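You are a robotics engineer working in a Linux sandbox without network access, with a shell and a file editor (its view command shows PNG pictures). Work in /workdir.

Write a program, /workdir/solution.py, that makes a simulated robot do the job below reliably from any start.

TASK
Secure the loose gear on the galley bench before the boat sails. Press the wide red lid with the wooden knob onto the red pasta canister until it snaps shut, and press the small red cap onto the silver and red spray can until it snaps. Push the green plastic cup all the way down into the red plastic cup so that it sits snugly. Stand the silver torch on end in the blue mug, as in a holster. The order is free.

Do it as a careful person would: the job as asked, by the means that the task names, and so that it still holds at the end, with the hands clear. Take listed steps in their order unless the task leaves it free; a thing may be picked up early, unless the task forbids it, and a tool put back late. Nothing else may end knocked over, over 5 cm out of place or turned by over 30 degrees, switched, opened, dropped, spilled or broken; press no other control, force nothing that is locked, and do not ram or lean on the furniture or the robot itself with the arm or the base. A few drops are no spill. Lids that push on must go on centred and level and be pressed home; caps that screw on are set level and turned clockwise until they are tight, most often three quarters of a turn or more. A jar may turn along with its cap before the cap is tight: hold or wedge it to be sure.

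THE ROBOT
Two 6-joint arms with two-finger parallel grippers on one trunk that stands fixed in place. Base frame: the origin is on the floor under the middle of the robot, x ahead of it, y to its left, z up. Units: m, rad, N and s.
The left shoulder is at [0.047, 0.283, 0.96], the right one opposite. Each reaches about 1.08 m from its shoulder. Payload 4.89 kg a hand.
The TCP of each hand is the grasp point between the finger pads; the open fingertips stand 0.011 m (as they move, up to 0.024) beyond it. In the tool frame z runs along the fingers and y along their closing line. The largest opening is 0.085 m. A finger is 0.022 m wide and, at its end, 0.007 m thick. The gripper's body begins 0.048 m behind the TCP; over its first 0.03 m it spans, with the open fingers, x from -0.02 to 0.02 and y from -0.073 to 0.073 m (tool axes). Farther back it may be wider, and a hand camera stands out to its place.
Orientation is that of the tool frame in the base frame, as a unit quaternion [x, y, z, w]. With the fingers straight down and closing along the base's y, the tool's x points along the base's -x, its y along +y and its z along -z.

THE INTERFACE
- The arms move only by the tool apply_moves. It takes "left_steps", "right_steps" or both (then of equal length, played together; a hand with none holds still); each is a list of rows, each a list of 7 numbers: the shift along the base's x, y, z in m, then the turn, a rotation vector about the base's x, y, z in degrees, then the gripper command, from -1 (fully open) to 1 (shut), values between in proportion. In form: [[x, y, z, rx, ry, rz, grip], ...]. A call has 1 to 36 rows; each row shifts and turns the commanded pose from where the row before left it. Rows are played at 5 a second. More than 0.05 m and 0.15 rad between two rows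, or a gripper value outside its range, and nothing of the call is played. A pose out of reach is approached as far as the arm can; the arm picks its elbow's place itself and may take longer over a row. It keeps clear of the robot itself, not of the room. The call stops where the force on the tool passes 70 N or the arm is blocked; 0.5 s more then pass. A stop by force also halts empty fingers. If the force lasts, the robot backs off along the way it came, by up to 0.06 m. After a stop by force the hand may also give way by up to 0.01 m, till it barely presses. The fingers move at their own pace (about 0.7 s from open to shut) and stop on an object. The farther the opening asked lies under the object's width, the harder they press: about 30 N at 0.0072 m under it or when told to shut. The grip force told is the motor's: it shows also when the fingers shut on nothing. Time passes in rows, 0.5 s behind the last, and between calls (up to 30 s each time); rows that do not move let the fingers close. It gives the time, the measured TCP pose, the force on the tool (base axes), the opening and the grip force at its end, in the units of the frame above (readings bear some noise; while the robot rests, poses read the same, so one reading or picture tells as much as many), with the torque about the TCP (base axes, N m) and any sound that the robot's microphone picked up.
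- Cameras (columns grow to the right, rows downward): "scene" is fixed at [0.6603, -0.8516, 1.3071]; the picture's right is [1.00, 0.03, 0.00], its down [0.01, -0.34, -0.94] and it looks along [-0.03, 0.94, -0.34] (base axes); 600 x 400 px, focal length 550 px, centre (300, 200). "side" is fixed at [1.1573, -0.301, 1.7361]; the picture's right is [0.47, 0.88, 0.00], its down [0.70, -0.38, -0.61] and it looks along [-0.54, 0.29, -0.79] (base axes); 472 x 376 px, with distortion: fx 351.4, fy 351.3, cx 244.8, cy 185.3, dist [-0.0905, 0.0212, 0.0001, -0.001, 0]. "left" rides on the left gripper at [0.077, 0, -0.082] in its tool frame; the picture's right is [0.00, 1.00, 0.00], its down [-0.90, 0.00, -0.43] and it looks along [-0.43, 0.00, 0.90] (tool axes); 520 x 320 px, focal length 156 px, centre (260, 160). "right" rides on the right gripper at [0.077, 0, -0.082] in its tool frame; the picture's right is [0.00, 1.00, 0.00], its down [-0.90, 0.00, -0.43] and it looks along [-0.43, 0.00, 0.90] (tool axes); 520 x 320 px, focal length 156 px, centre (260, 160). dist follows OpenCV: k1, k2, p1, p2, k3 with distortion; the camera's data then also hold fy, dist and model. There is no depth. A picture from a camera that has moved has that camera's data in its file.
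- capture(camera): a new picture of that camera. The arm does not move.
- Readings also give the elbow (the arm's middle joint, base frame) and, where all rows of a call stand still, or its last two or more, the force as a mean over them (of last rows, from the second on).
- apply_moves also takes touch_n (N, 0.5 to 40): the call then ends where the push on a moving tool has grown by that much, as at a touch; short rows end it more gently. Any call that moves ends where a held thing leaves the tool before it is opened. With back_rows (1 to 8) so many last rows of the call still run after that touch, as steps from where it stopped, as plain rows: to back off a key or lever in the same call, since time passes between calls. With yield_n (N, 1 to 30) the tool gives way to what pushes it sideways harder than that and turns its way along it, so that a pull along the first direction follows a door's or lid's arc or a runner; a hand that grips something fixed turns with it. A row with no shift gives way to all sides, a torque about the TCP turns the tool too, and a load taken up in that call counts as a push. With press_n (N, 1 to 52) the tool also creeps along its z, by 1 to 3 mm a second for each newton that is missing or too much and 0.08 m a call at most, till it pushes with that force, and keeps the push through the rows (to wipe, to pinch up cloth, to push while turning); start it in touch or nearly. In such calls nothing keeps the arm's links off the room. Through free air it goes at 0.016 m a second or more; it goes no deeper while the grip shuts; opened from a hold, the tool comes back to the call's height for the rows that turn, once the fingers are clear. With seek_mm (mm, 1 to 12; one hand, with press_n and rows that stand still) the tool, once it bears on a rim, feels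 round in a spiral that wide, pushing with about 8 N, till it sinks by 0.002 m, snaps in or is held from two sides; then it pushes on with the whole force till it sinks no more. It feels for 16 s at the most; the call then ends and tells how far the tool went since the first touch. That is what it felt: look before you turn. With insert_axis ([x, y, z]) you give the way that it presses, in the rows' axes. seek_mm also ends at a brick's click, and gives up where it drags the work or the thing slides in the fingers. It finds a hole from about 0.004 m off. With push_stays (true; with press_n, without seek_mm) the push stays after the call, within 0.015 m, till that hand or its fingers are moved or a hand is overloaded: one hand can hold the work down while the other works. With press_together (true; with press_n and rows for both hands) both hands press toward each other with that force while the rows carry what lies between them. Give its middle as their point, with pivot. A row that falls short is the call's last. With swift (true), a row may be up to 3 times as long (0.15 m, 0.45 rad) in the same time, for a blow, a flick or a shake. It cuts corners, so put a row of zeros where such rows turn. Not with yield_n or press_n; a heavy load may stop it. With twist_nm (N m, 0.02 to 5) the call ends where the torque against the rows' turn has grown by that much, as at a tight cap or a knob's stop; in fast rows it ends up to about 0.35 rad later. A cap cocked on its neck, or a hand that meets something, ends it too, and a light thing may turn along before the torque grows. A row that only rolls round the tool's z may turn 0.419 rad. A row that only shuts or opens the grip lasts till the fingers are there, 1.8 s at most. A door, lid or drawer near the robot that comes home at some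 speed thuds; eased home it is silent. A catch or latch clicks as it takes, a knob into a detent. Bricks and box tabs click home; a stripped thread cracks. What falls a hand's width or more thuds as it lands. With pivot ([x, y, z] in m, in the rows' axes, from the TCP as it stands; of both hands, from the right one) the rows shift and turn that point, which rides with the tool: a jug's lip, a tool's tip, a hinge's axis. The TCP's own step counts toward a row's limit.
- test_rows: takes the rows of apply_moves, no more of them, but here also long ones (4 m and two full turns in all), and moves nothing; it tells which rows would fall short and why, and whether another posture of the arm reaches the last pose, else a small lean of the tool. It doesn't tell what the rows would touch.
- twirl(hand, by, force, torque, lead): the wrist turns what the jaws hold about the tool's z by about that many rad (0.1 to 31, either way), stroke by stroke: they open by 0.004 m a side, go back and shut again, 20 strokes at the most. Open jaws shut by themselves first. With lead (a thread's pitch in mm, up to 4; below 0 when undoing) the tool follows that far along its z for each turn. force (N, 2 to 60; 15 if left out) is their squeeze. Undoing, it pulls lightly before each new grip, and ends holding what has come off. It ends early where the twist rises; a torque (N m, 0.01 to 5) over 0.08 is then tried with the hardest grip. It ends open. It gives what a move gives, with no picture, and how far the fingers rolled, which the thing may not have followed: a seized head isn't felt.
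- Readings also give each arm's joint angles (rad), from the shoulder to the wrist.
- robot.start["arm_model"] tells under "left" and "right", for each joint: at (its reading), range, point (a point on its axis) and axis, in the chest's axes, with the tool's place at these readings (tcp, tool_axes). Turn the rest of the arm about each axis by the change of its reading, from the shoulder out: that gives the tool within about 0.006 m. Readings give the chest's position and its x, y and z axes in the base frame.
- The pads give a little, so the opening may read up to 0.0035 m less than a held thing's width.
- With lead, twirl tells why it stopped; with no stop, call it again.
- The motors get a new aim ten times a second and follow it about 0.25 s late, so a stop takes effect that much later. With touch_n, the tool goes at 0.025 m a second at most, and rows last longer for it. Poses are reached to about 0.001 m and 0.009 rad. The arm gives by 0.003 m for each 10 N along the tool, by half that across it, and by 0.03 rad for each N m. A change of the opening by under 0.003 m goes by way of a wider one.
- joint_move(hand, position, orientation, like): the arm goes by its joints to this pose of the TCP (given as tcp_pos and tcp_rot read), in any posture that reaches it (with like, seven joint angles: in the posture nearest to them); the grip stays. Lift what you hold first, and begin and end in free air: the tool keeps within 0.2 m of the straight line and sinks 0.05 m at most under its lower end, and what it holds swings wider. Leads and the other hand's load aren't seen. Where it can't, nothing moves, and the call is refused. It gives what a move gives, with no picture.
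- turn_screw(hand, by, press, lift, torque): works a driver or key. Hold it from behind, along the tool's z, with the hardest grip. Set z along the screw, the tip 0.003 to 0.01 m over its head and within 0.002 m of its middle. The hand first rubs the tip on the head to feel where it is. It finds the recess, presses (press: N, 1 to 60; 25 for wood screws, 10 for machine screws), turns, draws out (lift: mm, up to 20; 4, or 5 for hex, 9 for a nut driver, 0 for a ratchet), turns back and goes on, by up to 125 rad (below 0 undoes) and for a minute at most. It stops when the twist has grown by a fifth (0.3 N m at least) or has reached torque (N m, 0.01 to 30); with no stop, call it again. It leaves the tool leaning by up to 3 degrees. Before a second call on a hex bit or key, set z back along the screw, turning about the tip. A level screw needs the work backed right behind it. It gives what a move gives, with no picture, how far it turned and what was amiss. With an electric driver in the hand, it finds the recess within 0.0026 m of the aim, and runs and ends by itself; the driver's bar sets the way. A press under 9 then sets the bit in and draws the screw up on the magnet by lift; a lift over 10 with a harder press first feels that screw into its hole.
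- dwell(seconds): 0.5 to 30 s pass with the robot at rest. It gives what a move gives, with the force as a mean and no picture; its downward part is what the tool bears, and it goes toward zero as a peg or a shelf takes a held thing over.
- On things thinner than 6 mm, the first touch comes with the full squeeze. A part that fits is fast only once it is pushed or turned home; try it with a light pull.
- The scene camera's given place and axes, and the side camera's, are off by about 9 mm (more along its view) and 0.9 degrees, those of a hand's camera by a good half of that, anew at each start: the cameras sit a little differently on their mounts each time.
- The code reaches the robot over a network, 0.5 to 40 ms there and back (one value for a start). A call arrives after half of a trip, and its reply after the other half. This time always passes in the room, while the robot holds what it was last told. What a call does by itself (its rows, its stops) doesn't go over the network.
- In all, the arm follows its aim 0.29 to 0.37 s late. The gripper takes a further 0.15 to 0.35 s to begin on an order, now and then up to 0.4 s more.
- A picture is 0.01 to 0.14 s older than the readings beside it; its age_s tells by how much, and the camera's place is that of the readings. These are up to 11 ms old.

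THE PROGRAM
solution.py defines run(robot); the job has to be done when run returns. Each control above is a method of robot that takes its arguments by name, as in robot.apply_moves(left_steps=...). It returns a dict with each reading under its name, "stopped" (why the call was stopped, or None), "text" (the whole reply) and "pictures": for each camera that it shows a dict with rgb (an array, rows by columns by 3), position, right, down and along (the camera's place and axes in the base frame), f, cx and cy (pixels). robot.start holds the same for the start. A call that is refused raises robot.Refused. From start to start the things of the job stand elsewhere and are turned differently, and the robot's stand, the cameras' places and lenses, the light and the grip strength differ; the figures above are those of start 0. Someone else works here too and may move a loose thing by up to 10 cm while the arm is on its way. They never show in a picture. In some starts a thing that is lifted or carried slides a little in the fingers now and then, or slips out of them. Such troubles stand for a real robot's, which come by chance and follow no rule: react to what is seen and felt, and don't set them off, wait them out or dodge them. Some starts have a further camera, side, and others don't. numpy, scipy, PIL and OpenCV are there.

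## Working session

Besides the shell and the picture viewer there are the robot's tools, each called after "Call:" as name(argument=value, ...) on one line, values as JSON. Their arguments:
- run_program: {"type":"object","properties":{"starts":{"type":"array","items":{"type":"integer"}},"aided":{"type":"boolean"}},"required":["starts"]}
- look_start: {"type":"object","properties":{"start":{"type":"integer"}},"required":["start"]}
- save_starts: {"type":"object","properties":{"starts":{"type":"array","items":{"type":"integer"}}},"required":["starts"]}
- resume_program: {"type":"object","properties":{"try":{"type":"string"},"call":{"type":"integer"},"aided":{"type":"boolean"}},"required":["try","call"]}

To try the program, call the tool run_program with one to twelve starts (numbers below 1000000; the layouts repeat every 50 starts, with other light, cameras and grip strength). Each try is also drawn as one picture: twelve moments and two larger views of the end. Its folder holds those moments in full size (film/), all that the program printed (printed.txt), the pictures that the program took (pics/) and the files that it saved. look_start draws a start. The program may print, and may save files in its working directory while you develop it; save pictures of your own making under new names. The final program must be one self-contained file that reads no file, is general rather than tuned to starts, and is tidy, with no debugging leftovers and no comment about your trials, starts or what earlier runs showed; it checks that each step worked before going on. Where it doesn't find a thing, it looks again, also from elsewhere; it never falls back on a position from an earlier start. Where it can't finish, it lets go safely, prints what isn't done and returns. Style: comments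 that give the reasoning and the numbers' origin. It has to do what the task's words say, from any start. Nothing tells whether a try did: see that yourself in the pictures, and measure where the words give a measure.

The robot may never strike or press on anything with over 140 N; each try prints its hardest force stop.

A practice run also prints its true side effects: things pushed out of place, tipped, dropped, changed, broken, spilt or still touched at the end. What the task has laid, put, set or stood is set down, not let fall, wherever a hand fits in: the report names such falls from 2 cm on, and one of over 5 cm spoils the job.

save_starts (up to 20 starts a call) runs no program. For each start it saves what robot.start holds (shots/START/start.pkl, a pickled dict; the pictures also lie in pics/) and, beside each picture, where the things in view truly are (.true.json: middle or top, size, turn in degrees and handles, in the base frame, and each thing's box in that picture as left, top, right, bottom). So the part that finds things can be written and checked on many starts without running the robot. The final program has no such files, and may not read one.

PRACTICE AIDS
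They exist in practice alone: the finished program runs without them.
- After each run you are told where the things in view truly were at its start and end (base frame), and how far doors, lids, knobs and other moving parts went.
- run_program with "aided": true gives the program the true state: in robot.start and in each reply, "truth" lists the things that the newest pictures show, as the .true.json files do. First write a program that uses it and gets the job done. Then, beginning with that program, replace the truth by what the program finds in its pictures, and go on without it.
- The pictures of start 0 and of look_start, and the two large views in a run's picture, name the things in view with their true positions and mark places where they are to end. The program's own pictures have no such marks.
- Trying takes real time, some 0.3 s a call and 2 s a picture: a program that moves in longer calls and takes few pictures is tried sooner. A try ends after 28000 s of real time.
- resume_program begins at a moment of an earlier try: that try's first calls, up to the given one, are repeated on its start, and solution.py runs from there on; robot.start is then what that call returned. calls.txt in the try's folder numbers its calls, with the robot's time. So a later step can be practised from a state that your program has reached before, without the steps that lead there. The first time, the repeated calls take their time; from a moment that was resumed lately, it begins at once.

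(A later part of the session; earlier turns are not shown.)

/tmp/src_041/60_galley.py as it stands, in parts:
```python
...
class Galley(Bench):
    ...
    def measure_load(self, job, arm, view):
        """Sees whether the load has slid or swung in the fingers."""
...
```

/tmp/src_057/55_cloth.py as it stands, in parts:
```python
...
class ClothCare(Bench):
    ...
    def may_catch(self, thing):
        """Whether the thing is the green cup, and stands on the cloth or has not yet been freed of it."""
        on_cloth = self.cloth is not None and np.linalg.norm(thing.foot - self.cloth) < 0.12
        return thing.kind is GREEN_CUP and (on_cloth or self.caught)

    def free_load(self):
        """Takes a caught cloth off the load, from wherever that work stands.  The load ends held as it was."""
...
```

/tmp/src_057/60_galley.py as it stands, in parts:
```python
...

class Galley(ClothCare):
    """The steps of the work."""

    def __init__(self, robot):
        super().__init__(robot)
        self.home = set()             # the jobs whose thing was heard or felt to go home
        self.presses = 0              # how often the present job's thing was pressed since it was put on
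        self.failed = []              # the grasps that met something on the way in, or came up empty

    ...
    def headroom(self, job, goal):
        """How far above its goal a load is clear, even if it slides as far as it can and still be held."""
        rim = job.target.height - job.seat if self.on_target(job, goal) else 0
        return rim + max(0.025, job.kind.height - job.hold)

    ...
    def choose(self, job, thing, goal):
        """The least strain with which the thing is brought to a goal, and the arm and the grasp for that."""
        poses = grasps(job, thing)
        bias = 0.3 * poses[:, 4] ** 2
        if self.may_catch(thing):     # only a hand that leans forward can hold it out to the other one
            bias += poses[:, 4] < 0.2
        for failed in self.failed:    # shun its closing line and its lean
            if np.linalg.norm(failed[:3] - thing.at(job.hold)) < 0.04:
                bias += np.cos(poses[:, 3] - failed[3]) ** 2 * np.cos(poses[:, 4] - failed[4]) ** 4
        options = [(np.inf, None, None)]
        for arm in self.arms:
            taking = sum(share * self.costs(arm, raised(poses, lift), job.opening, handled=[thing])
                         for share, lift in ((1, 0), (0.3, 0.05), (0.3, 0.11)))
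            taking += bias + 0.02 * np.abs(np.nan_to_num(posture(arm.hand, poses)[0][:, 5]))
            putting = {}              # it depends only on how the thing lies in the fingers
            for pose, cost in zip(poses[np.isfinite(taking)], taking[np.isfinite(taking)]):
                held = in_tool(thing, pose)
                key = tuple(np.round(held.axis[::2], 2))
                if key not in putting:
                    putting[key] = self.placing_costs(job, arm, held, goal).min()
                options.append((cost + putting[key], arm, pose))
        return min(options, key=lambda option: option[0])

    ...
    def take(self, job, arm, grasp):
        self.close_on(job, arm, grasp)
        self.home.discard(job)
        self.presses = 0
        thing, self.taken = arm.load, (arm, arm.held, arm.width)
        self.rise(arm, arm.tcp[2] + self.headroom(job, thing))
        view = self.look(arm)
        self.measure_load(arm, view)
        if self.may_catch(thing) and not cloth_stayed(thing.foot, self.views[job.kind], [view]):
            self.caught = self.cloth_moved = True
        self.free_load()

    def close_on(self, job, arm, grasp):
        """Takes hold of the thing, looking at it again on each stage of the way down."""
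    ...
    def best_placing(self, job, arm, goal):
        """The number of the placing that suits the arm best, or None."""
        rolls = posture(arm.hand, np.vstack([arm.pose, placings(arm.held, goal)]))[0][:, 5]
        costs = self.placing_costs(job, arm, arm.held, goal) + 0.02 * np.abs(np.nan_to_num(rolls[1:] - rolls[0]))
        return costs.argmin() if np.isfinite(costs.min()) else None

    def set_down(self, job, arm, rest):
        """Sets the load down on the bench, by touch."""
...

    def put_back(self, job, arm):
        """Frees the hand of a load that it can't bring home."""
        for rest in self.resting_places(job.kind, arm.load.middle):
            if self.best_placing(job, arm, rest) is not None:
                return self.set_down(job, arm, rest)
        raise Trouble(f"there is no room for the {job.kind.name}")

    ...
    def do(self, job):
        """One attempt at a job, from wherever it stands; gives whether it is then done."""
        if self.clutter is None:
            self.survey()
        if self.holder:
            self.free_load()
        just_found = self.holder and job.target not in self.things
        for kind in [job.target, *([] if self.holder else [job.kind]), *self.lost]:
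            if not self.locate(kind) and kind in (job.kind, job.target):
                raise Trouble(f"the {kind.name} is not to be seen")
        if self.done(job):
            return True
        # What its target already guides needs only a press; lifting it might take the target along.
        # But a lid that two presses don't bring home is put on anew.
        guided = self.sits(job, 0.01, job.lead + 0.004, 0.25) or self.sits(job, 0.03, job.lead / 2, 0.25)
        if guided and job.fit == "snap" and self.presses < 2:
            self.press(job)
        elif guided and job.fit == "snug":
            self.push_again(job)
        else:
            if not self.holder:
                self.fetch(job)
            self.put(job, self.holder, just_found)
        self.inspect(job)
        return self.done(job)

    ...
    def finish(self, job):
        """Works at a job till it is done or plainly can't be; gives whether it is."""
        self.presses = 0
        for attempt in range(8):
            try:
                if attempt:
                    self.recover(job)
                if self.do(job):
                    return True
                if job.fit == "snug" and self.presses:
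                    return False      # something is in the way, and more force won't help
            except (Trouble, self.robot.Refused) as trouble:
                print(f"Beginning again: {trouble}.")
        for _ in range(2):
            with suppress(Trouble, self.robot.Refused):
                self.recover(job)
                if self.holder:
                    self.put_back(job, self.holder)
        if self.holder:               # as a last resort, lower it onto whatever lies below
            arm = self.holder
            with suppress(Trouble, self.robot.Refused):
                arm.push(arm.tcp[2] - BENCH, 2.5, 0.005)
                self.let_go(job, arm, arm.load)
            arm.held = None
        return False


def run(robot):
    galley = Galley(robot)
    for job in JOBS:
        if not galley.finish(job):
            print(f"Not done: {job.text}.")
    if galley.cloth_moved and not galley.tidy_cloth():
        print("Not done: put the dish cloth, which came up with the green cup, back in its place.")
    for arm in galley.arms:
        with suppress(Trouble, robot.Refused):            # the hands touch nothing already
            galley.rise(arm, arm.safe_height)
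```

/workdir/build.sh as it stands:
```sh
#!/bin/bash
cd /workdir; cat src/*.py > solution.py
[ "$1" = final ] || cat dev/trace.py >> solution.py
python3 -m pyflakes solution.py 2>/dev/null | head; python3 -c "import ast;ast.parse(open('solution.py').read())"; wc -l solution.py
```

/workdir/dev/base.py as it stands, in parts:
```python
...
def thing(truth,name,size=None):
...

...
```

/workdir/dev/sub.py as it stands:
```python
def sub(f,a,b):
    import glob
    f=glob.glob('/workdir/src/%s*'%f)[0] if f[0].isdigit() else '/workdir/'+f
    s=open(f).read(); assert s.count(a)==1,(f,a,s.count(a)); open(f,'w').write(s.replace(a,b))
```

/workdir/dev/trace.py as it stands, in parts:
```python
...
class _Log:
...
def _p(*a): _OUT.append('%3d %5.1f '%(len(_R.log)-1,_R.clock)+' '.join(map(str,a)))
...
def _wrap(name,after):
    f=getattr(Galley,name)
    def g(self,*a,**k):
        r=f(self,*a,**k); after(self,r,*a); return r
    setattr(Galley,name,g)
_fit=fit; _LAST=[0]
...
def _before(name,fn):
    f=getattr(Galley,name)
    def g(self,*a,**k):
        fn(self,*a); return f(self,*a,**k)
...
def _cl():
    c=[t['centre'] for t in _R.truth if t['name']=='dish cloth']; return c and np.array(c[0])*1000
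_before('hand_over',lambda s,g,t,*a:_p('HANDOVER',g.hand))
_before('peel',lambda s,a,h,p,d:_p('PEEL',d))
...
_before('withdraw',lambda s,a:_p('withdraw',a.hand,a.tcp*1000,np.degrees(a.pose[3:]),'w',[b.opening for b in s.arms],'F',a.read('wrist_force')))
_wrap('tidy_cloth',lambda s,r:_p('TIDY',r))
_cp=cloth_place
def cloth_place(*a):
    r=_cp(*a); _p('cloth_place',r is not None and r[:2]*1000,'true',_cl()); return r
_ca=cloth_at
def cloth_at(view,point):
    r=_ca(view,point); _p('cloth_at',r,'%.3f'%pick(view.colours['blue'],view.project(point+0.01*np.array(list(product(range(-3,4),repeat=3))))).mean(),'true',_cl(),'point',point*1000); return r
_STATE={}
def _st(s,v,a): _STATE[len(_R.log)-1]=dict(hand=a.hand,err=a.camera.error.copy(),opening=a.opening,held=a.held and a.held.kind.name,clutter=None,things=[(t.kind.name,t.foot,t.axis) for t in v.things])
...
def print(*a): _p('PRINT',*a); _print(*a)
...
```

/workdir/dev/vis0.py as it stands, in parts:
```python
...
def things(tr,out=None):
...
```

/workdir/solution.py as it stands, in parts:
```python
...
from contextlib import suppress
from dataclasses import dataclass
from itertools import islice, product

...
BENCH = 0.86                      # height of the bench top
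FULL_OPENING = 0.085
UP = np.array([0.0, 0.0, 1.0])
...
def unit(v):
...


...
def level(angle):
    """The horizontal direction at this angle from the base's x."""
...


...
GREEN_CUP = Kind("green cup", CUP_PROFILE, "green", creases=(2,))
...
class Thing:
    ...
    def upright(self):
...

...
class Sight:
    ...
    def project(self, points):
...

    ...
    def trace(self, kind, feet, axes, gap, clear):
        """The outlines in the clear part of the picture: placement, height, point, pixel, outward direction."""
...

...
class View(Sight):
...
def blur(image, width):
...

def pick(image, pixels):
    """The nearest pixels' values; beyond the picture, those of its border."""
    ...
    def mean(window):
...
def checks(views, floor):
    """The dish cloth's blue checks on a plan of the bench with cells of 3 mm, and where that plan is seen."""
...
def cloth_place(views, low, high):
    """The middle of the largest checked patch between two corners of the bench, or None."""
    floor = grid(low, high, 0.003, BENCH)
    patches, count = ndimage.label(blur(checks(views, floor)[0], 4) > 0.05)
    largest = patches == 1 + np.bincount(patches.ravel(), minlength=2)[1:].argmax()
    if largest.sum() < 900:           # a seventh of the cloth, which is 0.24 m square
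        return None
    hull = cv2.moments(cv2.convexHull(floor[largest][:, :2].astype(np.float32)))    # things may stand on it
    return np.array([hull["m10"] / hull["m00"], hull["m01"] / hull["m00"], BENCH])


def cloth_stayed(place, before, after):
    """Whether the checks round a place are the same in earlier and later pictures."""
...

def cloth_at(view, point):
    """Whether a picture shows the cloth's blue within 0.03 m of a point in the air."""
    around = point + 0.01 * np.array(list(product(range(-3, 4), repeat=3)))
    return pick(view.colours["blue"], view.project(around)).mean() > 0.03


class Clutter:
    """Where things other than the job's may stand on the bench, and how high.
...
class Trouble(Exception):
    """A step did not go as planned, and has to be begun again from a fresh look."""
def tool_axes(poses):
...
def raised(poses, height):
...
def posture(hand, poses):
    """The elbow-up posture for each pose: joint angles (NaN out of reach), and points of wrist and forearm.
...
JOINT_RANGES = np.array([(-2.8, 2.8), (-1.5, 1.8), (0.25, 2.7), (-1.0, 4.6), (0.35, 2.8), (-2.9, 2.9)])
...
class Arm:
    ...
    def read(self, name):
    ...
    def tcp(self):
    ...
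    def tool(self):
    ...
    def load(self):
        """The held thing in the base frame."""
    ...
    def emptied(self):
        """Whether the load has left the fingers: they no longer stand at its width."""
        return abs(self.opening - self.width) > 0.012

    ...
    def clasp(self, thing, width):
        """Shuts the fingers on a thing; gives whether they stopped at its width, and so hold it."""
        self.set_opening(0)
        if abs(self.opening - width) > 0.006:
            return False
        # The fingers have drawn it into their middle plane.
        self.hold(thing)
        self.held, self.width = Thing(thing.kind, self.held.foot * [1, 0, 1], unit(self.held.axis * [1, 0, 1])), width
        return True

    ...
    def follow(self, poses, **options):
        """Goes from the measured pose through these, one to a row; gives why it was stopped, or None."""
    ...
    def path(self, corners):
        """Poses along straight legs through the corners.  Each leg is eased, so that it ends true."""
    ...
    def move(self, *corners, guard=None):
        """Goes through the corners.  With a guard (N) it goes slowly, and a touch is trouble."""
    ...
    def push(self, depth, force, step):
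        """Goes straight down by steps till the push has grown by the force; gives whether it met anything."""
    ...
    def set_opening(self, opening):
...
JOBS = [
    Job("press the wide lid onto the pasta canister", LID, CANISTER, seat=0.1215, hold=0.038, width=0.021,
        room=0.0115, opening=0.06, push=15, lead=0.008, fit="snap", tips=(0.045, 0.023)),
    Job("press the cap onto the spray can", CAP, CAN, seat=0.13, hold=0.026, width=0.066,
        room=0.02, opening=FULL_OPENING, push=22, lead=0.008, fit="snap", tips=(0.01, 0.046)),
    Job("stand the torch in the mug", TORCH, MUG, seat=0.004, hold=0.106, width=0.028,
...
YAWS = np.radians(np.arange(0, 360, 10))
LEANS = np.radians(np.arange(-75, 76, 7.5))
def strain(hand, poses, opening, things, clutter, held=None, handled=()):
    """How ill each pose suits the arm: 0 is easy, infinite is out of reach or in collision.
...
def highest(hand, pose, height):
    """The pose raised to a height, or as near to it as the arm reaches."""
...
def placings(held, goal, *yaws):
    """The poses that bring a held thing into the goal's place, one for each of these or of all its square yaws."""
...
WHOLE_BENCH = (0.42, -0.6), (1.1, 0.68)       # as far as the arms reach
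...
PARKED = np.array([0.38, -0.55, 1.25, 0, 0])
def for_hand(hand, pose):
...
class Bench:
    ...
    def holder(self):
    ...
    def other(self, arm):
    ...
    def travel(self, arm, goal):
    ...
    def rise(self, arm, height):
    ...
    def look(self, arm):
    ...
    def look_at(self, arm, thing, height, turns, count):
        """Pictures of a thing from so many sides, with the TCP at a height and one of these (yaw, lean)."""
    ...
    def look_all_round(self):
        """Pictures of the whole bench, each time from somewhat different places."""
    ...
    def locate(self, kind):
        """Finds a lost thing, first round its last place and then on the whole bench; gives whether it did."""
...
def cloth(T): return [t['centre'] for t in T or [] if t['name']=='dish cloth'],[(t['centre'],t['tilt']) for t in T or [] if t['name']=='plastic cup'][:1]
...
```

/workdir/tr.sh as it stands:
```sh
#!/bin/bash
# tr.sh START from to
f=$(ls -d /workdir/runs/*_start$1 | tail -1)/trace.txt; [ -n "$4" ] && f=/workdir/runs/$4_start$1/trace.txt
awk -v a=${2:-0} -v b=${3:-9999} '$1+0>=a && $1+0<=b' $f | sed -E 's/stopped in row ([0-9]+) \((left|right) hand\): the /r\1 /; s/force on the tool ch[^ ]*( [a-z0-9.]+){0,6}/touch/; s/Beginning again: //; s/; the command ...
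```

```bash
cd /workdir; rm src/55_cloth.py
cat > src/70_cloth.py <<'E'
# ---------------------------------------------------------------- the dish cloth
#
# The cloth can catch on the foot of a cup that stands on it, and come up with it.  It then holds
# fast against a straight pull, but peels off when it is drawn up along the wall.  That would swing
# a cup held across its rim, so meanwhile it is held by its wall, with the palm just over the rim.

BY_WALL = replace(JOBS[-1], hold=0.058, width=0.005, opening=0.02)
# The cup in the tool frame: with its wall between the open fingers, and once they have set that sloping wall upright.
WALL_GRASP = Thing(GREEN_CUP, np.array([0, -0.032, BY_WALL.hold]), -UP)
WALL_HOLD = Thing(GREEN_CUP, np.array([0, -0.026, 0.055]), unit(np.array([0, -0.077, -1])))
# Poses of a right hand with the cup.  Facing it in the first, the other arm stays above the capped can.
PEELING, ASIDE = np.array([0.52, -0.22, 1.38, 0.75 * np.pi, 0]), np.array([0.55, -0.48, 1.3, 0.5 * np.pi, 0])


class ClothCare(Galley):
    """The same work, with care for a dish cloth that comes up with the green cup."""

    def __init__(self, robot):
        super().__init__(robot)
        self.caught = False           # whether the cloth hangs on the cup
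        self.cloth_moved = False      # whether it ever did
        # The pinches that are left to try: how far below the cup's foot, and how far beyond its axis.
        self.pinches = [(0.12, 0.01), (0.09, 0.0), (0.12, 0.03), (0.12, -0.015), (0.06, 0.01)]

    @property
    def near_arm(self):
        return self.arms[int(self.cloth[1] < 0)]

    def take(self, job, arm, grasp):
        super().take(job, arm, grasp)
        if job.kind is GREEN_CUP and self.cloth is not None and not self.cloth_moved:
            if np.linalg.norm((arm.load.foot - self.cloth)[:2]) < 0.12:
                stayed = cloth_stayed(arm.load.foot, self.views[GREEN_CUP], [self.look(arm)])
                self.caught = self.cloth_moved = not stayed
        if self.caught and self.pinches:
            self.stand_for_wall_grasp(job, arm)
            raise Trouble("the dish cloth has caught on the green cup")

    def do(self, job):
        if self.caught and self.pinches:
            self.take_by_wall(job)
        if self.holder and self.holder.width == BY_WALL.width:
            self.free_cup(self.holder)
        return super().do(job)

    def resting_places(self, kind, near):
        """Not on the cloth, once it lies there in a heap."""
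        heaped = self.cloth_moved and not self.caught
        return (rest for rest in super().resting_places(kind, near)
                if not heaped or np.linalg.norm(rest.foot - self.cloth) > 0.2)

    def placing_costs(self, job, arm, held, goal):
        """A hand that holds the cup by its wall is partly inside it, and needn't keep clear of it."""
        if held is arm.held and arm.width == BY_WALL.width:
            return sum(self.costs(arm, raised(placings(held, goal), lift)) for lift in (0, 0.06))
        return super().placing_costs(job, arm, held, goal)

    def let_go(self, job, arm, thing):
        """Let go of, the cup's wall slopes again: the outer finger must make way for its rim."""
        if arm.width == BY_WALL.width:
            job = BY_WALL
            arm.set_opening(job.opening)
            arm.move(arm.pose + np.append(0.006 * arm.tool[:, 1], [0, 0]))
        super().let_go(job, arm, thing)

    def wall_grasp(self, cup):
        """The easiest pose with the standing cup's wall between the near arm's fingers, or None."""
        others = [thing for thing in self.things.values() if thing.kind is not GREEN_CUP]
        poses = placings(WALL_GRASP, Thing(GREEN_CUP, cup.foot, UP))
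        costs = sum(strain(self.near_arm.hand, raised(poses, lift), BY_WALL.opening, others, self.clutter)
                    for lift in (0, 0.07, 0.14))
        costs += sum(np.linalg.norm((poses - failed)[:, :3], axis=1) < 0.02 for failed in self.failed)
        return poses[costs.argmin()] if cup.upright and np.isfinite(costs.min()) else None

    def stand_for_wall_grasp(self, job, arm):
        """Sets the cup down again: where it is, or else as near by as will do."""
        place = np.append(arm.load.foot[:2], BENCH)
        for rest in chain([Thing(GREEN_CUP, place, UP)], self.resting_places(GREEN_CUP, place)):
            if self.wall_grasp(rest) is not None and self.best_placing(job, arm, rest) is not None:
                return self.set_down(job, arm, rest)
        raise Trouble("there is no room for the green cup")

    def take_by_wall(self, job):
        """Where the cup doesn't stand right for that, it is left for the usual grasp to set it right."""
        if self.holder and self.holder.width != BY_WALL.width:
            self.stand_for_wall_grasp(job, self.holder)
        if not self.holder and self.locate(GREEN_CUP):
            arm, grasp = self.near_arm, self.wall_grasp(self.things[GREEN_CUP])
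            if grasp is not None:
                self.close_on(BY_WALL, arm, grasp)
                arm.held = WALL_HOLD

    def free_cup(self, arm):
        """Has the other hand peel the cloth off and lay it back, then stands the cup where both arms reach it."""
        helper = self.other(arm)
        if self.caught and self.pinches:
            self.travel(arm, for_hand(arm.hand, PEELING))
        while self.caught and self.pinches:
            self.measure_load(arm, self.look(arm))
            if self.peel(helper, arm.load.foot, arm.pose[3] + np.pi, *self.pinches.pop(0)):
                self.caught = False
                arm.move(for_hand(arm.hand, ASIDE))
                self.lay_cloth(helper)
        self.put_back(BY_WALL, arm, near=np.array([0.7, 0, BENCH]))

    def peel(self, arm, foot, yaw, down, beyond):
        """Pinches the cloth below the cup's foot and draws it up; gives whether it came off in the fingers."""
        def beside(out, up):
            return np.array([*(foot - out * level(yaw) + up * UP), yaw, np.pi / 2])

        def draw_out():
            """Gives whether the cloth came taut."""
            return arm.follow(arm.path([beside(0.2, arm.tcp[2] - foot[2])]), touch_n=4) is not None

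        touching = 0.052              # the foot's radius and the fingertips' reach
        arm.set_opening(FULL_OPENING)
        self.travel(arm, beside(0.16, -down))
        with suppress(Trouble):
            arm.move(beside(-beyond, -down), guard=8)
            arm.set_opening(0)
            arm.move(beside(0.6 * down, -0.06), beside(max(0.8 * down, 0.07), -0.005), guard=40)
            if draw_out():
                # The cloth swings round the foot's edge, and then takes some 0.13 m and 30 N to peel off.
                length = (foot - arm.tcp) @ level(yaw) - touching
                rising = [beside(np.interp(up, (0.17, 0.3), (0.08, 0.135)), up)       # clear of the other hand
                          for up in (0.85 * length, 0.17, length + 0.16)]
                arm.move(beside(max(touching + 0.65 * length, 0.08), 0.6 * length), *rising, guard=40)
            if not draw_out() and arm.opening > 0.0007:   # half the cloth's thickness
                return True
        arm.set_opening(FULL_OPENING)
        arm.move(beside(0.2, arm.tcp[2] - foot[2]))
        return False

    def low_over(self, arm, place):
        """The easiest pose for pinching the cloth or laying it down at a place, or as near it as the arm reaches."""
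        inward = unit((for_hand(arm.hand, PARKED)[:3] - place) * [1, 1, 0])
        for short in np.arange(0, 0.2, 0.02):
            poses = np.array([(*(place + short * inward + 0.04 * UP), yaw, lean) for yaw, lean in product(YAWS, LEANS)])
            costs = sum(self.costs(arm, raised(poses, lift), 0.06) for lift in (0, 0.12, 0.24))
            costs += poses[:, 4] ** 2 - 0.2 * np.cos(poses[:, 3] - arm.pose[3])
            if np.isfinite(costs.min()):
                return poses[costs.argmin()]
        raise Trouble("the dish cloth is out of reach")

    def lay_cloth(self, arm):
        """Carries the pinched cloth at its present height to where it lay, and lowers it there."""
        pose = self.low_over(arm, self.cloth)
        self.travel(arm, highest(arm.hand, pose, arm.tcp[2]))
        arm.push(arm.tcp[2] - pose[2], 3, 0.01)
        arm.set_opening(0.06)
        self.rise(arm, arm.safe_height)

    def tidy_cloth(self):
        """Shifts the freed cloth till its middle is within 0.03 m of where it was; gives whether it is."""
        arm = self.near_arm
        for _ in range(5):
            with suppress(Trouble, self.robot.Refused):
                arm.set_opening(0.06)
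                self.rise(arm, arm.safe_height)
                views = self.look_at(arm, Thing(GREEN_CUP, self.cloth, UP), BENCH + 0.28, [(0, 0.2), (-1.5, 0.2)], 2)
                place = cloth_place(views, self.cloth[:2] - 0.28, self.cloth[:2] + 0.28) if views else None
                if place is None:
                    place = cloth_place(self.look_all_round(), *WHOLE_BENCH)
                if place is not None and np.linalg.norm(place - self.cloth) < 0.03:
                    return True
                if place is None or self.caught:          # a caught cloth would pull the cups over
                    return False
                self.travel(arm, raised(self.low_over(arm, place), 0.08))
                arm.push(0.12, 3, 0.004)
                self.rise(arm, arm.tcp[2] + 0.007)        # the fingertips reach farther as they shut
                arm.set_opening(0)
                self.rise(arm, BENCH + 0.08)
                self.lay_cloth(arm)
        return False


E
python3 - <<'E'
exec(open('/workdir/dev/sub.py').read())
s=open('/workdir/src/60_galley.py').read()
i=s.index('def run(robot):')
open('/workdir/src/80_run.py','w').write(s[i:].replace('Galley(robot)','ClothCare(robot)'))
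open('/workdir/src/60_galley.py','w').write(s[:i])
sub('60','class Galley(ClothCare):','class Galley(Bench):')
sub('60','''        if self.may_catch(thing):     # only a hand that leans forward can hold it out to the other one
            bias += poses[:, 4] < 0.2
''','')
sub('60','''        thing, self.taken = arm.load, (arm, arm.held, arm.width)
        self.rise(arm, arm.tcp[2] + self.headroom(job, thing))
        view = self.look(arm)
        self.measure_load(arm, view)
        if self.may_catch(thing) and not cloth_stayed(thing.foot, self.views[job.kind], [view]):
            self.caught = self.cloth_moved = True
        self.free_load()
''','''        self.rise(arm, arm.tcp[2] + self.headroom(job, arm.load))
        self.measure_load(arm, self.look(arm))
''')
sub('60','''        if self.holder:
            self.free_load()
''','')
sub('60','''    def put_back(self, job, arm):
        """Frees the hand of a load that it can't bring home."""
        for rest in self.resting_places(job.kind, arm.load.middle):''','''    def put_back(self, job, arm, near=None):
        """Frees the hand of a load that it can't bring home."""
        for rest in self.resting_places(job.kind, arm.load.middle if near is None else near):''')
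sub('60','for attempt in range(8):','for attempt in range(10):')
sub('00','from dataclasses import dataclass\nfrom itertools import islice, product','from dataclasses import dataclass, replace\nfrom itertools import chain, islice, product')
sub('30','return abs(self.opening - self.width) > 0.012','return abs(self.opening - self.width) > min(0.012, 0.6 * self.width)')
sub('30','if abs(self.opening - width) > 0.006:','if abs(self.opening - width) > min(0.006, 0.6 * width):')
sub('20','''def cloth_at(view, point):
    """Whether a picture shows the cloth's blue within 0.03 m of a point in the air."""
    around = point + 0.01 * np.array(list(product(range(-3, 4), repeat=3)))
    return pick(view.colours["blue"], view.project(around)).mean() > 0.03


''','')
sub('20','patches, count = ndimage.label(blur(checks(views, floor)[0], 4) > 0.05)','patches = ndimage.label(blur(checks(views, floor)[0], 4) > 0.05)[0]')
t=open('/workdir/dev/trace.py').read()
a=t.index("_before('hand_over'"); b=t.index("_wrap('tidy_cloth'")
t=t[:a]+'''_before('peel',lambda s,a,f,y,d,b:_p('PEEL',d,b,'foot',f*1000,'cloth',_cl()))
_wrap('peel',lambda s,r,a,*x:_p('peeled',r,a.tcp*1000,'w',[b.opening for b in s.arms],'f',a.read('grasp_force')))
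_before('lay_cloth',lambda s,a:_p('LAY w',a.opening,'tcp',a.tcp*1000,'cloth',_cl()))
_wrap('low_over',lambda s,r,a,p:_p('low_over',a.hand,p*1000,r[:3]*1000,np.degrees(r[3:])))
_before('close_on',lambda s,j,a,g:j is BY_WALL and _p('WALL',a.hand,g[:3]*1000,np.degrees(g[3:])))
'''+t[b:]
a=t.index("_ca=cloth_at"); b=t.index("_STATE={}")
t=t[:a]+t[b:]
t=t.replace('getattr(Galley,name)','getattr(ClothCare,name)').replace('setattr(Galley,name,g)','setattr(ClothCare,name,g)')
open('/workdir/dev/trace.py','w').write(t)
sub('sum.py',"'HANDOVER'","'WALL'")
E
for f in src/*.py; do tail -c 3 $f | xxd | head -1; done; ./build.sh; awk 'length>120' src/*.py
cat > /tmp/g.py <<'E'
exec(open('/workdir/solution.py').read().split('# ======== ')[0])
def marg(h,p):
    a=posture(h,p[None])[0][0]; return np.minimum(a-JOINT_RANGES[:,0],JOINT_RANGES[:,1]-a).min().round(2),a.round(2)
D=np.radians
E
python3 - <<'E'
exec(open('/tmp/g.py').read())
H=for_hand('left',PEELING); foot=H[:3]+tool_axes(H)@WALL_HOLD.foot; yaw=H[3]+np.pi
print(foot,marg('left',H),marg('left',for_hand('left',ASIDE)))
for o,u in [(.2,-.12),(.16,-.12),(-.03,-.12),(.2,0),(.08,.17),(.135,.31),(.2,.31)]:
    p=np.array([*(foot-o*level(yaw)+u*UP),yaw,np.pi/2]); print(o,u,marg('right',p),posture('right',p[None])[1][0][:3].round(2).tolist())
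E
```

```text
1739 solution.py
[0.50161522 0.23838478 1.325     ] (np.float64(0.47), array([ 0.14,  0.18,  0.72,  0.9 ,  1.57, -2.22])) (np.float64(0.87), array([-0.4 ,  0.04,  1.12,  1.16,  1.57, -1.97]))
0.2 -0.12 (np.float64(0.5), array([0.84, 0.15, 2.2 , 3.92, 1.63, 0.  ])) [[0.19, -0.07, 1.2], [0.19, -0.07, 1.1], [0.24, -0.12, 1.1]]
0.16 -0.12 (np.float64(0.61), array([0.84, 0.23, 2.09, 3.9 , 1.62, 0.  ])) [[0.22, -0.05, 1.2], [0.22, -0.05, 1.1], [0.27, -0.09, 1.1]]
-0.03 -0.12 (np.float64(0.9), array([0.82, 0.59, 1.53, 3.7 , 1.6 , 0.  ])) [[0.35, 0.09, 1.2], [0.35, 0.09, 1.1], [0.4, 0.04, 1.1]]
0.2 0 (np.float64(0.68), array([ 0.84, -0.03,  2.02,  3.56,  1.63,  0.  ])) [[0.19, -0.07, 1.32], [0.19, -0.07, 1.23], [0.24, -0.12, 1.23]]
0.08 0.17 (np.float64(1.11), array([0.83, 0.17, 1.36, 3.1 , 1.61, 0.  ])) [[0.27, 0.01, 1.5], [0.27, 0.01, 1.4], [0.32, -0.03, 1.4]]
0.135 0.31 (np.float64(0.81), array([0.83, 0.11, 1.06, 2.74, 1.62, 0.  ])) [[0.24, -0.03, 1.64], [0.24, -0.03, 1.54], [0.28, -0.07, 1.54]]
0.2 0.31 (np.float64(0.97), array([ 0.84, -0.04,  1.22,  2.75,  1.63,  0.  ])) [[0.19, -0.07, 1.64], [0.19, -0.07, 1.54], [0.24, -0.12, 1.54]]bash: xxd: command not found
bash: xxd: command not found
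bash: xxd: command not found
bash: xxd: command not found
bash: xxd: command not found
bash: xxd: command not found
bash: xxd: command not found
bash: xxd: command not found
bash: xxd: command not found
```

Call:
run_program(starts=[244,224,207], aided=true)

```text
start 244: the program ran to its end; ended at 662 s after 320 calls; force stops 0; side effects: none; picture: runs/070_start244/film.png
truly, at the start (base frame, m): canister middle [0.789, -0.22, 0.927], turned 144.0 degrees; penetrating oil can middle [0.563, 0.201, 0.941], turned 150.0 degrees; plastic cup middle [0.916, 0.229, 0.911], turned -151.0 degrees; spare beaker top [0.761, -0.053, 0.864], turned -178.0 degrees; torch middle [0.653, 0.003, 0.882], turned 92.0 degrees; mug blue top [0.563, -0.186, 0.864], turned 92.0 degrees; enamel mug middle [0.562, -0.171, 0.9], turned 92.0 degrees
truly, at the end (base frame, m): canister middle [0.789, -0.219, 0.927], turned 143.0 degrees; penetrating oil can middle [0.563, 0.201, 0.941], turned 150.0 degrees; plastic cup middle [0.761, -0.053, 0.954], turned 45.0 degrees; spare beaker top [0.761, -0.053, 0.864], turned -178.0 degrees; torch middle [0.565, -0.188, 0.946], turned 119.0 degrees; mug blue top [0.563, -0.186, 0.864], turned 92.0 degrees; dish cloth middle [0.886, 0.236, 0.873]; lid middle [0.563, 0.201, 1.013], turned -110.0 degrees; plastic cup middle [0.761, -0.053, 0.91], turned -178.0 degrees; cereal bowl middle [0.95, -0.06, 0.894], turned -90.0 degrees; teaspoon middle [1.045, -0.05, 0.867], turned -85.0 degrees; side plate middle [1.137, 0.24, 0.87], turned -90.0 degrees; dish brush middle [0.785, 0.52, 0.88], turned -88.0 degrees
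truly, parts that move: top drawer unit drawer slides from 0 (shut) to 475 (open) mm: 0 at the start, 0 to 0 on the way, 0 at the end; spray bottle trigger turns from 0 (shut) to 20 (open) degrees: -0 at the start, -0 to -0 on the way, -0 at the end; kitchen scale tare button slides from 0 (shut) to 2 (open) mm: -0 at the start, -0 to -0 on the way, -0 at the end; galley light switch turns from 0 (shut) to 40 (open) degrees: 0 at the start, 0 to 0 on the way, 0 at the end; water pump switch turns from 0 (shut) to 40 (open) degrees: 40 at the start, 40 to 40 on the way, 40 at the end; pan locker door turns from 0 (shut) to 108 (open) degrees: 0 at the start, 0 to 0 on the way, 0 at the end
Beginning again: the right arm was stopped: stopped in row 13 (right hand): the held thing left the tool; the commanded pose is now the measured one.
Beginning again: the right arm was stopped: stopped in row 4 (right hand): the force on the tool changed by as much as was asked; the commanded pose now lies on the row's line, as far along as the tool got.
Beginning again: the right arm was stopped: stopped in row 4 (right hand): the force on the tool changed by as much as was asked; the commanded pose now lies on the row's line, as far along as the tool got.
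Beginning again: the right arm was stopped: stopped in row 4 (right hand): the force on the tool changed by as much as was asked; the commanded pose now lies on the row's line, as far along as the tool got.
Beginning again: the right arm was stopped: stopped in row 4 (right hand): the force on the tool changed by as much as was asked; the commanded pose now lies on the row's line, as far along as the tool got.
Beginning again: the right arm was stopped: stopped in row 4 (right hand): the force on the tool changed by as much as was asked; the commanded pose now lies on the row's line, as far along as the tool got.
Beginning again: the right arm was stopped: stopped in row 4 (right hand): the force on the tool changed by as much as was asked; the commanded pose now lies on the row's line, as far along as the tool got.
Beginning again: the right arm was stopped: stopped in row 3 (right hand): the force on the tool changed by as much as was asked; the commanded pose now lies on the row's line, as far along as the tool got.
Beginning again: the right arm was stopped: stopped in row 3 (right hand): the force on the tool changed by as much as was asked; the commanded pose now lies on the row's line, as far along as the tool got.
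Beginning again: the right arm was stopped: stopped in row 4 (right hand): the force on the tool changed by as much as was asked; the commanded pose now lies on the row's line, as far along as the tool got.
Not done: press the wide lid onto the pasta canister.
Beginning again: the dish cloth has caught on the green cup.

start 224: the program ran to its end; ended at 786 s after 358 calls; force stops 0; side effects: none; picture: runs/070_start224/film.png
truly, at the start (base frame, m): canister middle [0.733, -0.22, 0.927], turned -108.0 degrees; penetrating oil can middle [0.541, 0.155, 0.941], turned -93.0 degrees; plastic cup middle [0.865, 0.201, 0.911], turned -39.0 degrees; spare beaker top [0.719, -0.046, 0.864], turned 158.0 degrees; torch middle [0.53, 0.007, 0.882], turned -89.0 degrees; mug blue top [0.551, -0.207, 0.864], turned -95.0 degrees; lid middle [0.61, 0.33, 0.883], turned -90.0 degrees; enamel mug middle [0.55, -0.222, 0.9], turned -95.0 degrees; plastic cup middle [0.719, -0.046, 0.91], turned 158.0 degrees; lid middle [0.59, -0.41, 0.882], turned -90.0 degrees
truly, at the end (base frame, m): canister middle [0.733, -0.22, 0.927], turned -108.0 degrees; penetrating oil can middle [0.541, 0.155, 0.941], turned -93.0 degrees; plastic cup middle [0.74, -0.06, 0.955], turned 178.0 degrees; spare beaker top [0.74, -0.06, 0.864], turned 163.0 degrees; torch middle [0.557, -0.213, 0.946], turned 122.0 degrees; mug blue top [0.551, -0.207, 0.864], turned -95.0 degrees; plastic cup middle [0.74, -0.06, 0.91], turned 163.0 degrees; lid middle [0.541, 0.155, 1.013], turned -134.0 degrees; lid middle [0.733, -0.22, 1.003], turned -67.0 degrees; cereal bowl middle [0.9, -0.11, 0.894], turned -90.0 degrees; dish cloth middle [0.84, 0.198, 0.873]; enamel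 mug middle [0.55, -0.222, 0.9], turned -95.0 degrees; teaspoon middle [0.995, -0.1, 0.867], turned -85.0 degrees
truly, parts that move: top drawer unit drawer slides from 0 (shut) to 475 (open) mm: 0 at the start, 0 to 0 on the way, 0 at the end; spray bottle trigger turns from 0 (shut) to 20 (open) degrees: -0 at the start, -0 to -0 on the way, -0 at the end; kitchen scale tare button slides from 0 (shut) to 2 (open) mm: -0 at the start, -0 to -0 on the way, -0 at the end; second drawer unit drawer slides from 0 (shut) to 475 (open) mm: 0 at the start, 0 to 0 on the way, 0 at the end; third drawer unit drawer slides from 0 (shut) to 475 (open) mm: 0 at the start, 0 to 0 on the way, 0 at the end; pan locker door turns from 0 (shut) to 108 (open) degrees: 0 at the start, 0 to 0 on the way, 0 at the end
Beginning again: the left arm was stopped: stopped in row 13 (left hand): the held thing left the tool; the commanded pose is now the measured one.
Beginning again: the left arm was stopped: stopped in row 14 (left hand): the held thing left the tool; the commanded pose is now the measured one.
Beginning again: the left arm was stopped: stopped in row 8 (left hand): the held thing left the tool; the commanded pose is now the measured one.
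Beginning again: the left arm was stopped: stopped in row 5 (left hand): the held thing left the tool; the commanded pose is now the measured one.
Beginning again: the dish cloth has caught on the green cup.
Beginning again: the red cup is not where it was.

start 207: the program ran to its end; ended at 808 s after 368 calls; force stops 0; side effects: dish cloth was pushed out of place; picture: runs/070_start207/film.png
truly, at the start (base frame, m): canister middle [0.812, -0.264, 0.927], turned 96.0 degrees; penetrating oil can middle [0.552, 0.179, 0.941], turned -129.0 degrees; plastic cup middle [0.907, 0.169, 0.911], turned -100.0 degrees; spare beaker top [0.701, -0.112, 0.864], turned 137.0 degrees; torch middle [0.496, 0.014, 0.882], turned -104.0 degrees; mug blue top [0.526, -0.232, 0.864], turned 176.0 degrees; enamel mug middle [0.511, -0.231, 0.9], turned 176.0 degrees; lid middle [0.59, -0.41, 0.882], turned -90.0 degrees; plastic cup middle [0.701, -0.112, 0.91], turned 137.0 degrees; lid middle [0.61, 0.33, 0.883], turned -90.0 degrees
truly, at the end (base frame, m): canister middle [0.811, -0.264, 0.927], turned 96.0 degrees; penetrating oil can middle [0.552, 0.179, 0.941], turned -129.0 degrees; plastic cup middle [0.703, -0.113, 0.954], turned 56.0 degrees; spare beaker top [0.703, -0.113, 0.864], turned 137.0 degrees; torch middle [0.526, -0.235, 0.946], turned 109.0 degrees; mug blue top [0.526, -0.232, 0.864], turned 176.0 degrees; lid middle [0.811, -0.264, 1.003], turned -70.0 degrees; enamel mug middle [0.511, -0.231, 0.9], turned 176.0 degrees; plastic cup middle [0.703, -0.113, 0.91], turned 137.0 degrees; kitchen scale tare button middle [0.754, -0.55, 0.879], slid to -0.0 (shut 0.0, open 0.002); kitchen scale middle [0.84, -0.495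, 0.869], turned -90.0 degrees; cereal bowl middle [0.9, -0.11, 0.894], turned -90.0 degrees
truly, parts that move: top drawer unit drawer slides from 0 (shut) to 475 (open) mm: 0 at the start, 0 to 0 on the way, 0 at the end; spray bottle trigger turns from 0 (shut) to 20 (open) degrees: -0 at the start, -0 to -0 on the way, -0 at the end; kitchen scale tare button slides from 0 (shut) to 2 (open) mm: -0 at the start, -0 to -0 on the way, -0 at the end; pan locker door turns from 0 (shut) to 108 (open) degrees: 0 at the start, 0 to 0 on the way, 0 at the end
Beginning again: the dish cloth has caught on the green cup.
Beginning again: the left arm was stopped: stopped in row 7 (right hand): the held thing left the tool; the commanded pose is now the measured one.
Beginning again: the right arm was stopped: stopped in row 4 (right hand): the held thing left the tool; the commanded pose is now the measured one.
Beginning again: the right arm fell short.
Beginning again: the right arm was stopped: stopped in row 4 (right hand): the held thing left the tool; the commanded pose is now the measured one.
Beginning again: the right arm was stopped: stopped in row 4 (right hand): the held thing left the tool; the commanded pose is now the measured one.
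Beginning again: the right arm fell short.
Beginning again: the right arm was stopped: stopped in row 4 (right hand): the held thing left the tool; the commanded pose is now the measured one.
Beginning again: the right arm fell short.
Not done: put the dish cloth, which came up with the green cup, back in its place.
```

```bash
cd /workdir; ./sum.py 070; echo; ./tr.sh 244 0 62 | grep -v "find "
```

```text
070_start207 | 22:lid/R snap T[0. 0.2 2.1] | 49:cap/L snap T[-0.7 0.2 -0.1] | 74:torch/R SETDOWN | 93:torch/R T[-0.1 2.5 -2.3] | 122:cup/L SETDOWN <141:dish cloth has caught on green cup.> WALL PEEL <164:held thing left tool> SETDOWN | 178:cup/R <191:held thing left tool> | 202:cup/R <213:right arm fell short.> <216:held thing left tool> | 226:cup/R <237:held thing left tool> | 248:cup/R <258:right arm fell short.> <261:held thing left tool> | 271:cup/R <281:right arm fell short.> T[-2.7 0.1 0.9] LAY TIDYF <366:Not done: put dish cloth, which came up with green c> | 808.1s cpu 31
070_start224 | 22:lid/R snap T[-0.2 0.2 2.6] | 48:cap/L thud <61:held thing left tool> | 71:cap/L thud <83:held thing left tool> | 93:cap/L snap T[-1. 0. 0.6] | 119:torch/R SETDOWN | 139:torch/L <152:held thing left tool> | 162:torch/R SETDOWN | 181:torch/L <192:held thing left tool> | 202:torch/L T[4. -3.1 -1.6] | 231:cup/L SETDOWN <249:dish cloth has caught on green cup.> WALL PEEL PEEL LAY SETDOWN | 297:cup/R <311:red cup is not where it was.> T[-2.5 0.1 2.8] LAY TIDYT | 785.6s cpu 35
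070_start244 | 22:lid/R thud <33:held thing left tool> | 43:lid/R <61:touch> <69:touch> <78:touch> <87:touch> <96:touch> <107:touch> <116:touch> <126:touch> <135:touch> SETDOWN <148:Not done: press wide lid onto pasta canister.> | 148:cap/L snap T[-1. -0. 0.5] | 170:torch/R SETDOWN | 189:torch/R T[2.9 -4.1 -2.2] | 214:cup/L SETDOWN <233:dish cloth has caught on green cup.> WALL PEEL LAY SETDOWN | 270:cup/R T[-2.5 0.3 0.8] LAY TIDYT | 662.3s cpu 30

 22 58.7 cloth_place [883 238.3] true []
 22 58.7 cams [-1.2 1.1 2.5 4.5 -0.9 -6.3] [1.1 -0 -8.8 4.5 -2.2 3.6]
 22 58.7 TAKE lid right [639.2 -360.3 910.1] [350 0]
 25 77.7 confirm lid at [640 -360 882] err [0.3 0.1 -0.5] tilt 0.0/0 n 143 sup 0.98
 27 81.0 confirm lid at [640 -360 882] err [0.1 0.1 -0.5] tilt 0.0/0 n 131 sup 0.95
 29 83.2 confirm lid at [640 -360 882] err [-0.1 0.1 -0.5] tilt 0.0/0 n 119 sup 0.87
 32 86.5 load lid at [640 -360 907] err [-0.3 0.1 -0.8] tilt 0.1/0 held [-0 -0 50.5] seen [0.1 0.2 -1.8] 0.97 [] w 0.0206
 33 90.2 move right None z 1.0795 F [-0.1, 0.5, 0.3] w 0.0 thud r13 held thing left the tool
 33 90.2 PRINT the right arm was stopped: r13 held thing left the tool
 43 105.9 TAKE lid right [697.3 -504.7 910.1] [330 0]
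 46 111.9 confirm lid at [698 -505 882] err [-0.1 0.3 -0.5] tilt 0.0/0 n 142 sup 0.97
 48 115.2 confirm lid at [698 -505 882] err [-0.1 0.3 -0.5] tilt 0.0/0 n 130 sup 0.88
 50 117.4 confirm lid at [698 -505 882] err [0 0.3 -0.5] tilt 0.0/0 n 120 sup 0.83
 53 120.7 load lid at [697 -505 906] err [-0.7 -0 -0.6] tilt 0.4/1 held [0.2 0 50.6] seen [0.4 -0.1 -2 ] 0.97 [] w 0.0203
 55 124.3 load lid at [789 -399 1051] err [0.1 0.6 -0.8] tilt 0.4/0 held [0.2 0 50.6] seen [0.4 -0.3 -2.2] 0.97 [] w 0.0203
 55 124.3 confirm canister at [789 -220 928] err [-0 0 0.5] tilt 0.0/0 n 243 sup 0.90
 57 127.4 load lid at [786 -223 1046] err [-3.5 0.8 5.8] tilt 1.4/12 held [3.2 -2.9 46.7] seen [0 0 0] 0.40 [0.40 0.41] w 0.0203
 57 127.4 confirm canister at [789 -220 928] err [-0.2 -0.1 0.5] tilt 0.0/0 n 74 sup 0.92
 61 133.3 move right 4 z 1.0582 F [0.4, -0.6, 1.0] w 0.0203 r4 touch
 61 133.3 PRINT the right arm was stopped: r4 touch
```

```bash
cd /workdir; for s in 244 224 207; do echo == $s; ./tr.sh $s | sed -n '/WALL/,$p' | grep -E "WALL|PEEL|peeled|LAY|low_over|cloth_place|TIDY|PRINT|move (right|left) (4|40|8|None) |SETDOWN|letgo|load" | cut -c1-150| head -64; done
```

```text
== 244
236 436.9 WALL left [884.6 234 918 ] [80 0]
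247 461.9 load green cup at [500 243 1374] err [-0.5 0.5 2.9] tilt 4.8/5 held [0 -26 55] seen [1.7 -0.1 1.9] 0.23 [0.23 0.22] w 0.0054
247 461.9 PEEL 0.12 0.01 foot [502.5 240.6 1324.1] cloth [495 223 1253]
250 477.5 move right 8 z 1.2043 F [-0.2, 0.6, 0.0] w 0.0851 None
252 490.4 move right 40 z 1.3201 F [0.0, 0.3, 0.0] w 0.004 None
253 492.8 move right 4 z 1.3196 F [0.5, 1.5, -0.4] w 0.004 r3 touch
254 504.4 move right 40 z 1.5625 F [-0.1, -0.5, -0.8] w 0.0026 None
255 508.8 peeled True [361.2 99.2 1561.9] w [0.0054, 0.0026] f 41.8
256 511.7 LAY w 0.0026 tcp [361.2 99.2 1561.9] cloth [495 223 1253]
256 511.7 low_over right [883 238.3 860 ] [839.9 170.8 900 ] [30 37.5]
260 530.4 SETDOWN [700 30 910] [0 0 1]
263 542.2 load green cup at [695 30 969] err [-0.8 -1.3 1.3] tilt 4.6/5 held [0 -26 55] seen [1.3 0.9 1.2] 0.93 [] w 0.0052
265 544.4 load green cup at [697 29 935] err [-0.5 -0.4 1.7] tilt 4.1/5 held [0 -26 55] seen [1.1 0.7 1.3] 0.38 [0.38 0.42] w 0.0052
266 548.5 letgo [725.9 34.3 918.5] [-79.6 -0.2] foot-goal [-0.2 -0.3 3.7] f 40.3
282 578.2 load green cup at [699 28 934] err [-0.4 0.1 -0 ] tilt 0.0/0 held [0.7 -0 91.8] seen [-0.1 -0 -0.3] 0.56 [0.56 0.57] w 0.0727
284 581.9 load green cup at [671 -209 1045] err [0.2 0.2 -0.2] tilt 0.1/0 held [0.7 -0 91.8] seen [0.4 0 -1 ] 0.99 [] w 0.0727
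286 585.3 load green cup at [761 -53 1036] err [0.6 -0.5 -0.1] tilt 0.1/0 held [0.7 -0 91.8] seen [1 0.3 -0.8] 0.98 [] w 0.0724
290 596.1 letgo [761.8 -53.1 996.3] [-29.7 0.3] foot-goal [0.8 0.4 0 ] f 39.2
303 623.6 cloth_place [845.7 174.1] true [843 183 877]
303 623.6 low_over left [845.7 174.1 860 ] [845.7 174.1 900 ] [0 15]
308 641.3 LAY w 0.0039 tcp [845.2 174.3 938.5] cloth [843 183 877]
308 641.3 low_over left [883 238.3 860 ] [883 238.3 900 ] [0 15]
318 660.5 cloth_place [892.2 230.1] true [886 236 873]
318 660.5 TIDY True
== 224
252 510.8 WALL left [841.1 222 918 ] [50 0]
264 536.9 load green cup at [499 241 1374] err [-0.3 -0.3 3.8] tilt 4.8/5 held [0 -26 55] seen [-1.1 -0.2 3 ] 0.18 [0.05 0.18] w 0.0057
264 536.9 PEEL 0.12 0.01 foot [501.8 237.8 1324 ] cloth [506 237 1256]
267 552.5 move right 8 z 1.2036 F [0.3, 0.0, -0.4] w 0.0854 None
269 562.8 move right 40 z 1.3180 F [0.0, 0.3, 0.7] w 0.004 None
270 564.9 move right 4 z 1.3177 F [1.1, 1.4, -0.7] w 0.004 r3 touch
271 571.8 move right 40 z 1.4323 F [1.9, 0.5, -12.2] w 0.0044 r11 touch
273 576.2 peeled False [362.1 95.4 1434.5] w [0.0057, 0.085] f 0.1
274 576.2 load green cup at [499 241 1374] err [6.7 3.7 -12.2] tilt 4.8/10 held [0 -26 55] seen [-7.8 0.5 -14.7] 0.15 [0.05 0.15] w 0.0057
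274 576.2 PEEL 0.09 0.0 foot [501.8 237.8 1324 ] cloth [469 201 1282]
277 587.6 move right 8 z 1.2341 F [0.1, -0.5, -0.4] w 0.0851 None
279 598.9 move right 40 z 1.3190 F [0.2, -0.4, -0.6] w 0.0061 None
280 601.5 move right 4 z 1.3202 F [1.8, 1.3, 0.0] w 0.0046 r3 touch
281 611.8 move right 40 z 1.5440 F [0.6, 0.1, 0.1] w 0.0037 None
282 616.6 peeled True [362.1 95.2 1542 ] w [0.0057, 0.0037] f 26.8
283 619.5 LAY w 0.0037 tcp [362.1 95.2 1542 ] cloth [469 201 1282]
283 619.5 low_over right [828.5 188 860 ] [828.5 188 900 ] [50 37.5]
287 637.7 SETDOWN [660 70 910] [0 0 1]
290 650.3 load green cup at [658 72 970] err [-0.4 -0 1.8] tilt 4.7/5 held [0 -26 55] seen [1.8 -0 1.4] 0.36 [0.36 0.36] w 0.0055
292 652.5 load green cup at [656 70 934] err [-0.5 -0.8 2.3] tilt 4.5/4 held [0 -26 55] seen [1.7 -0.1 1.4] 0.36 [0.36 0.35] w 0.0055
293 656.5 letgo [685.5 64.3 919.2] [-100.1 -0.1] foot-goal [-0 -1.1 4.2] f 25.0
309 687.7 load green cup at [658 69 935] err [-0.6 -0.1 -0.1] tilt 0.0/0 held [0.4 0 92.6] seen [0.2 0.1 -1.1] 0.91 [] w 0.0729
311 690.5 load green cup at [628 110 1044] err [-0.6 0.4 -0.2] tilt 0.4/0 held [0.4 0 92.6] seen [0.4 -0.4 -1.6] 1.00 [] w 0.0729
311 690.5 PRINT the red cup is not where it was.
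320 704.1 load green cup at [739 -63 1040] err [-0.5 -0.7 1.7] tilt 1.5/1 held [2.6 -1.1 88.5] seen [0 -0 -0] 0.92 [] w 0.0719
328 722.6 letgo [740.2 -59.6 991.1] [49.5 2 ] foot-goal [2.9 1 -1.9] f 25.5
341 749.1 cloth_place [855.7 204.8] true [849 201 874]
341 749.1 low_over left [855.7 204.8 860 ] [855.7 204.8 900 ] [0 15]
346 767.7 LAY w 0.0033 tcp [853.3 203.5 940.2] cloth [849 201 874]
346 767.7 low_over left [828.5 188 860 ] [828.5 188 900 ] [0 7.5]
356 783.8 cloth_place [851.6 198.1] true [840 198 873]
356 783.8 TIDY True
== 207
144 293.7 WALL left [869.9 200.9 918 ] [70 0]
156 320.9 load green cup at [498 241 1373] err [0.2 0.1 2.8] tilt 4.7/5 held [0 -26 55] seen [-0.1 -0.3 1.7] 0.19 [0.19 0.25] w 0.0055
156 320.9 PEEL 0.12 0.01 foot [501 238.1 1323 ] cloth [492 217 1230]
159 336.8 move right 8 z 1.1995 F [1.2, 0.7, 0.6] w 0.0851 None
161 349.9 move right 40 z 1.3200 F [0.8, 1.2, 0.2] w 0.0038 None
163 356.4 peeled True [358.7 96.9 1319.4] w [0.0055, 0.0039] f 2.6
164 358.2 move left None z 1.3454 F [-0.4, 0.3, -0.1] w 0.0055 r7 held thing left the tool;
164 358.2 PRINT the left arm was stopped: r7 held thing left the tool
168 363.2 SETDOWN [700 -10 910] [0 0 1]
171 374.2 load green cup at [695 -9 970] err [-0 -0 3.1] tilt 4.3/5 held [0 -26 55] seen [-0 -0.2 2 ] 0.93 [] w 0.0055
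173 376.4 load green cup at [699 -7 933] err [0.8 -0.1 2.3] tilt 4.3/4 held [0 -26 55] seen [-0.4 -0.5 2 ] 0.92 [] w 0.0055
174 380.2 letgo [724.8 -22.6 919.4] [-120.2 -0.3] foot-goal [2.2 0.8 4.5] f 21.8
190 410.2 load green cup at [708 5 909] err [6.8 14 -7.4] tilt 16.9/5 held [-28.4 -1.2 112.2] seen [0 0 0] 0.46 [0.15 0.46] w 0.0734
191 411.7 move right None z 1.0138 F [0.4, -0.7, -1.0] w 0.0315 r4 held thing left the tool;
191 411.7 PRINT the right arm was stopped: r4 held thing left the tool
213 462.7 PRINT the right arm fell short.
216 466.4 move right None z 1.0172 F [0.6, 0.2, 0.0] w 0.0118 r4 held thing left the tool;
216 466.4 PRINT the right arm was stopped: r4 held thing left the tool
236 498.0 load green cup at [712 4 913] err [5.8 9.6 -4.4] tilt 16.4/7 held [-24.9 -1.6 112.5] seen [-0 0 0] 0.51 [0.29 0.51] w 0.0722
237 499.5 move right None z 1.0128 F [1.0, -0.6, -2.0] w 0.0271 r4 held thing left the tool;
237 499.5 PRINT the right arm was stopped: r4 held thing left the tool
258 549.5 PRINT the right arm fell short.
261 553.2 move right None z 1.0105 F [1.3, 0.2, -1.1] w 0.0204 r4 held thing left the tool;
261 553.2 PRINT the right arm was stopped: r4 held thing left the tool
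281 592.2 PRINT the right arm fell short.
286 599.6 load green cup at [642 -9 1042] err [-0.2 0.2 0.1] tilt 2.9/5 held [-4.8 -3.6 95.4] seen [0 0 0] 0.56 [0.56 0.56] w 0.0717
288 602.4 load green cup at [701 -111 1036] err [0.1 -0.3 -0.4] tilt 1.6/3 held [-4.8 -3.6 95.4] seen [0.3 -0 -0.8] 0.97 [] w 0.0717
295 618.3 letgo [699.3 -108.9 995.2] [29.9 -2.2] foot-goal [1 0.4 -4.8] f 22.6
308 646.5 cloth_place False true []
329 702.0 cloth_place [892.2 -105.4] true [700 -30 765]
329 702.0 low_over left [892.2 -105.4 860 ] [892.2 -105.4 900 ] [110 -60]
335 725.5 LAY w 0.0003 tcp [891.2 -105 940 ] cloth [700 -30 765]
335 725.5 low_over left [830.3 187 860 ] [830.3 187 900 ] [130 -7.5]
345 750.3 cloth_place False true []
366 806.1 cloth_place False true []
366 806.1 TIDY False
366 806.1 PRINT Not done: put the dish cloth, which came up with the green cup, back in its place.
```

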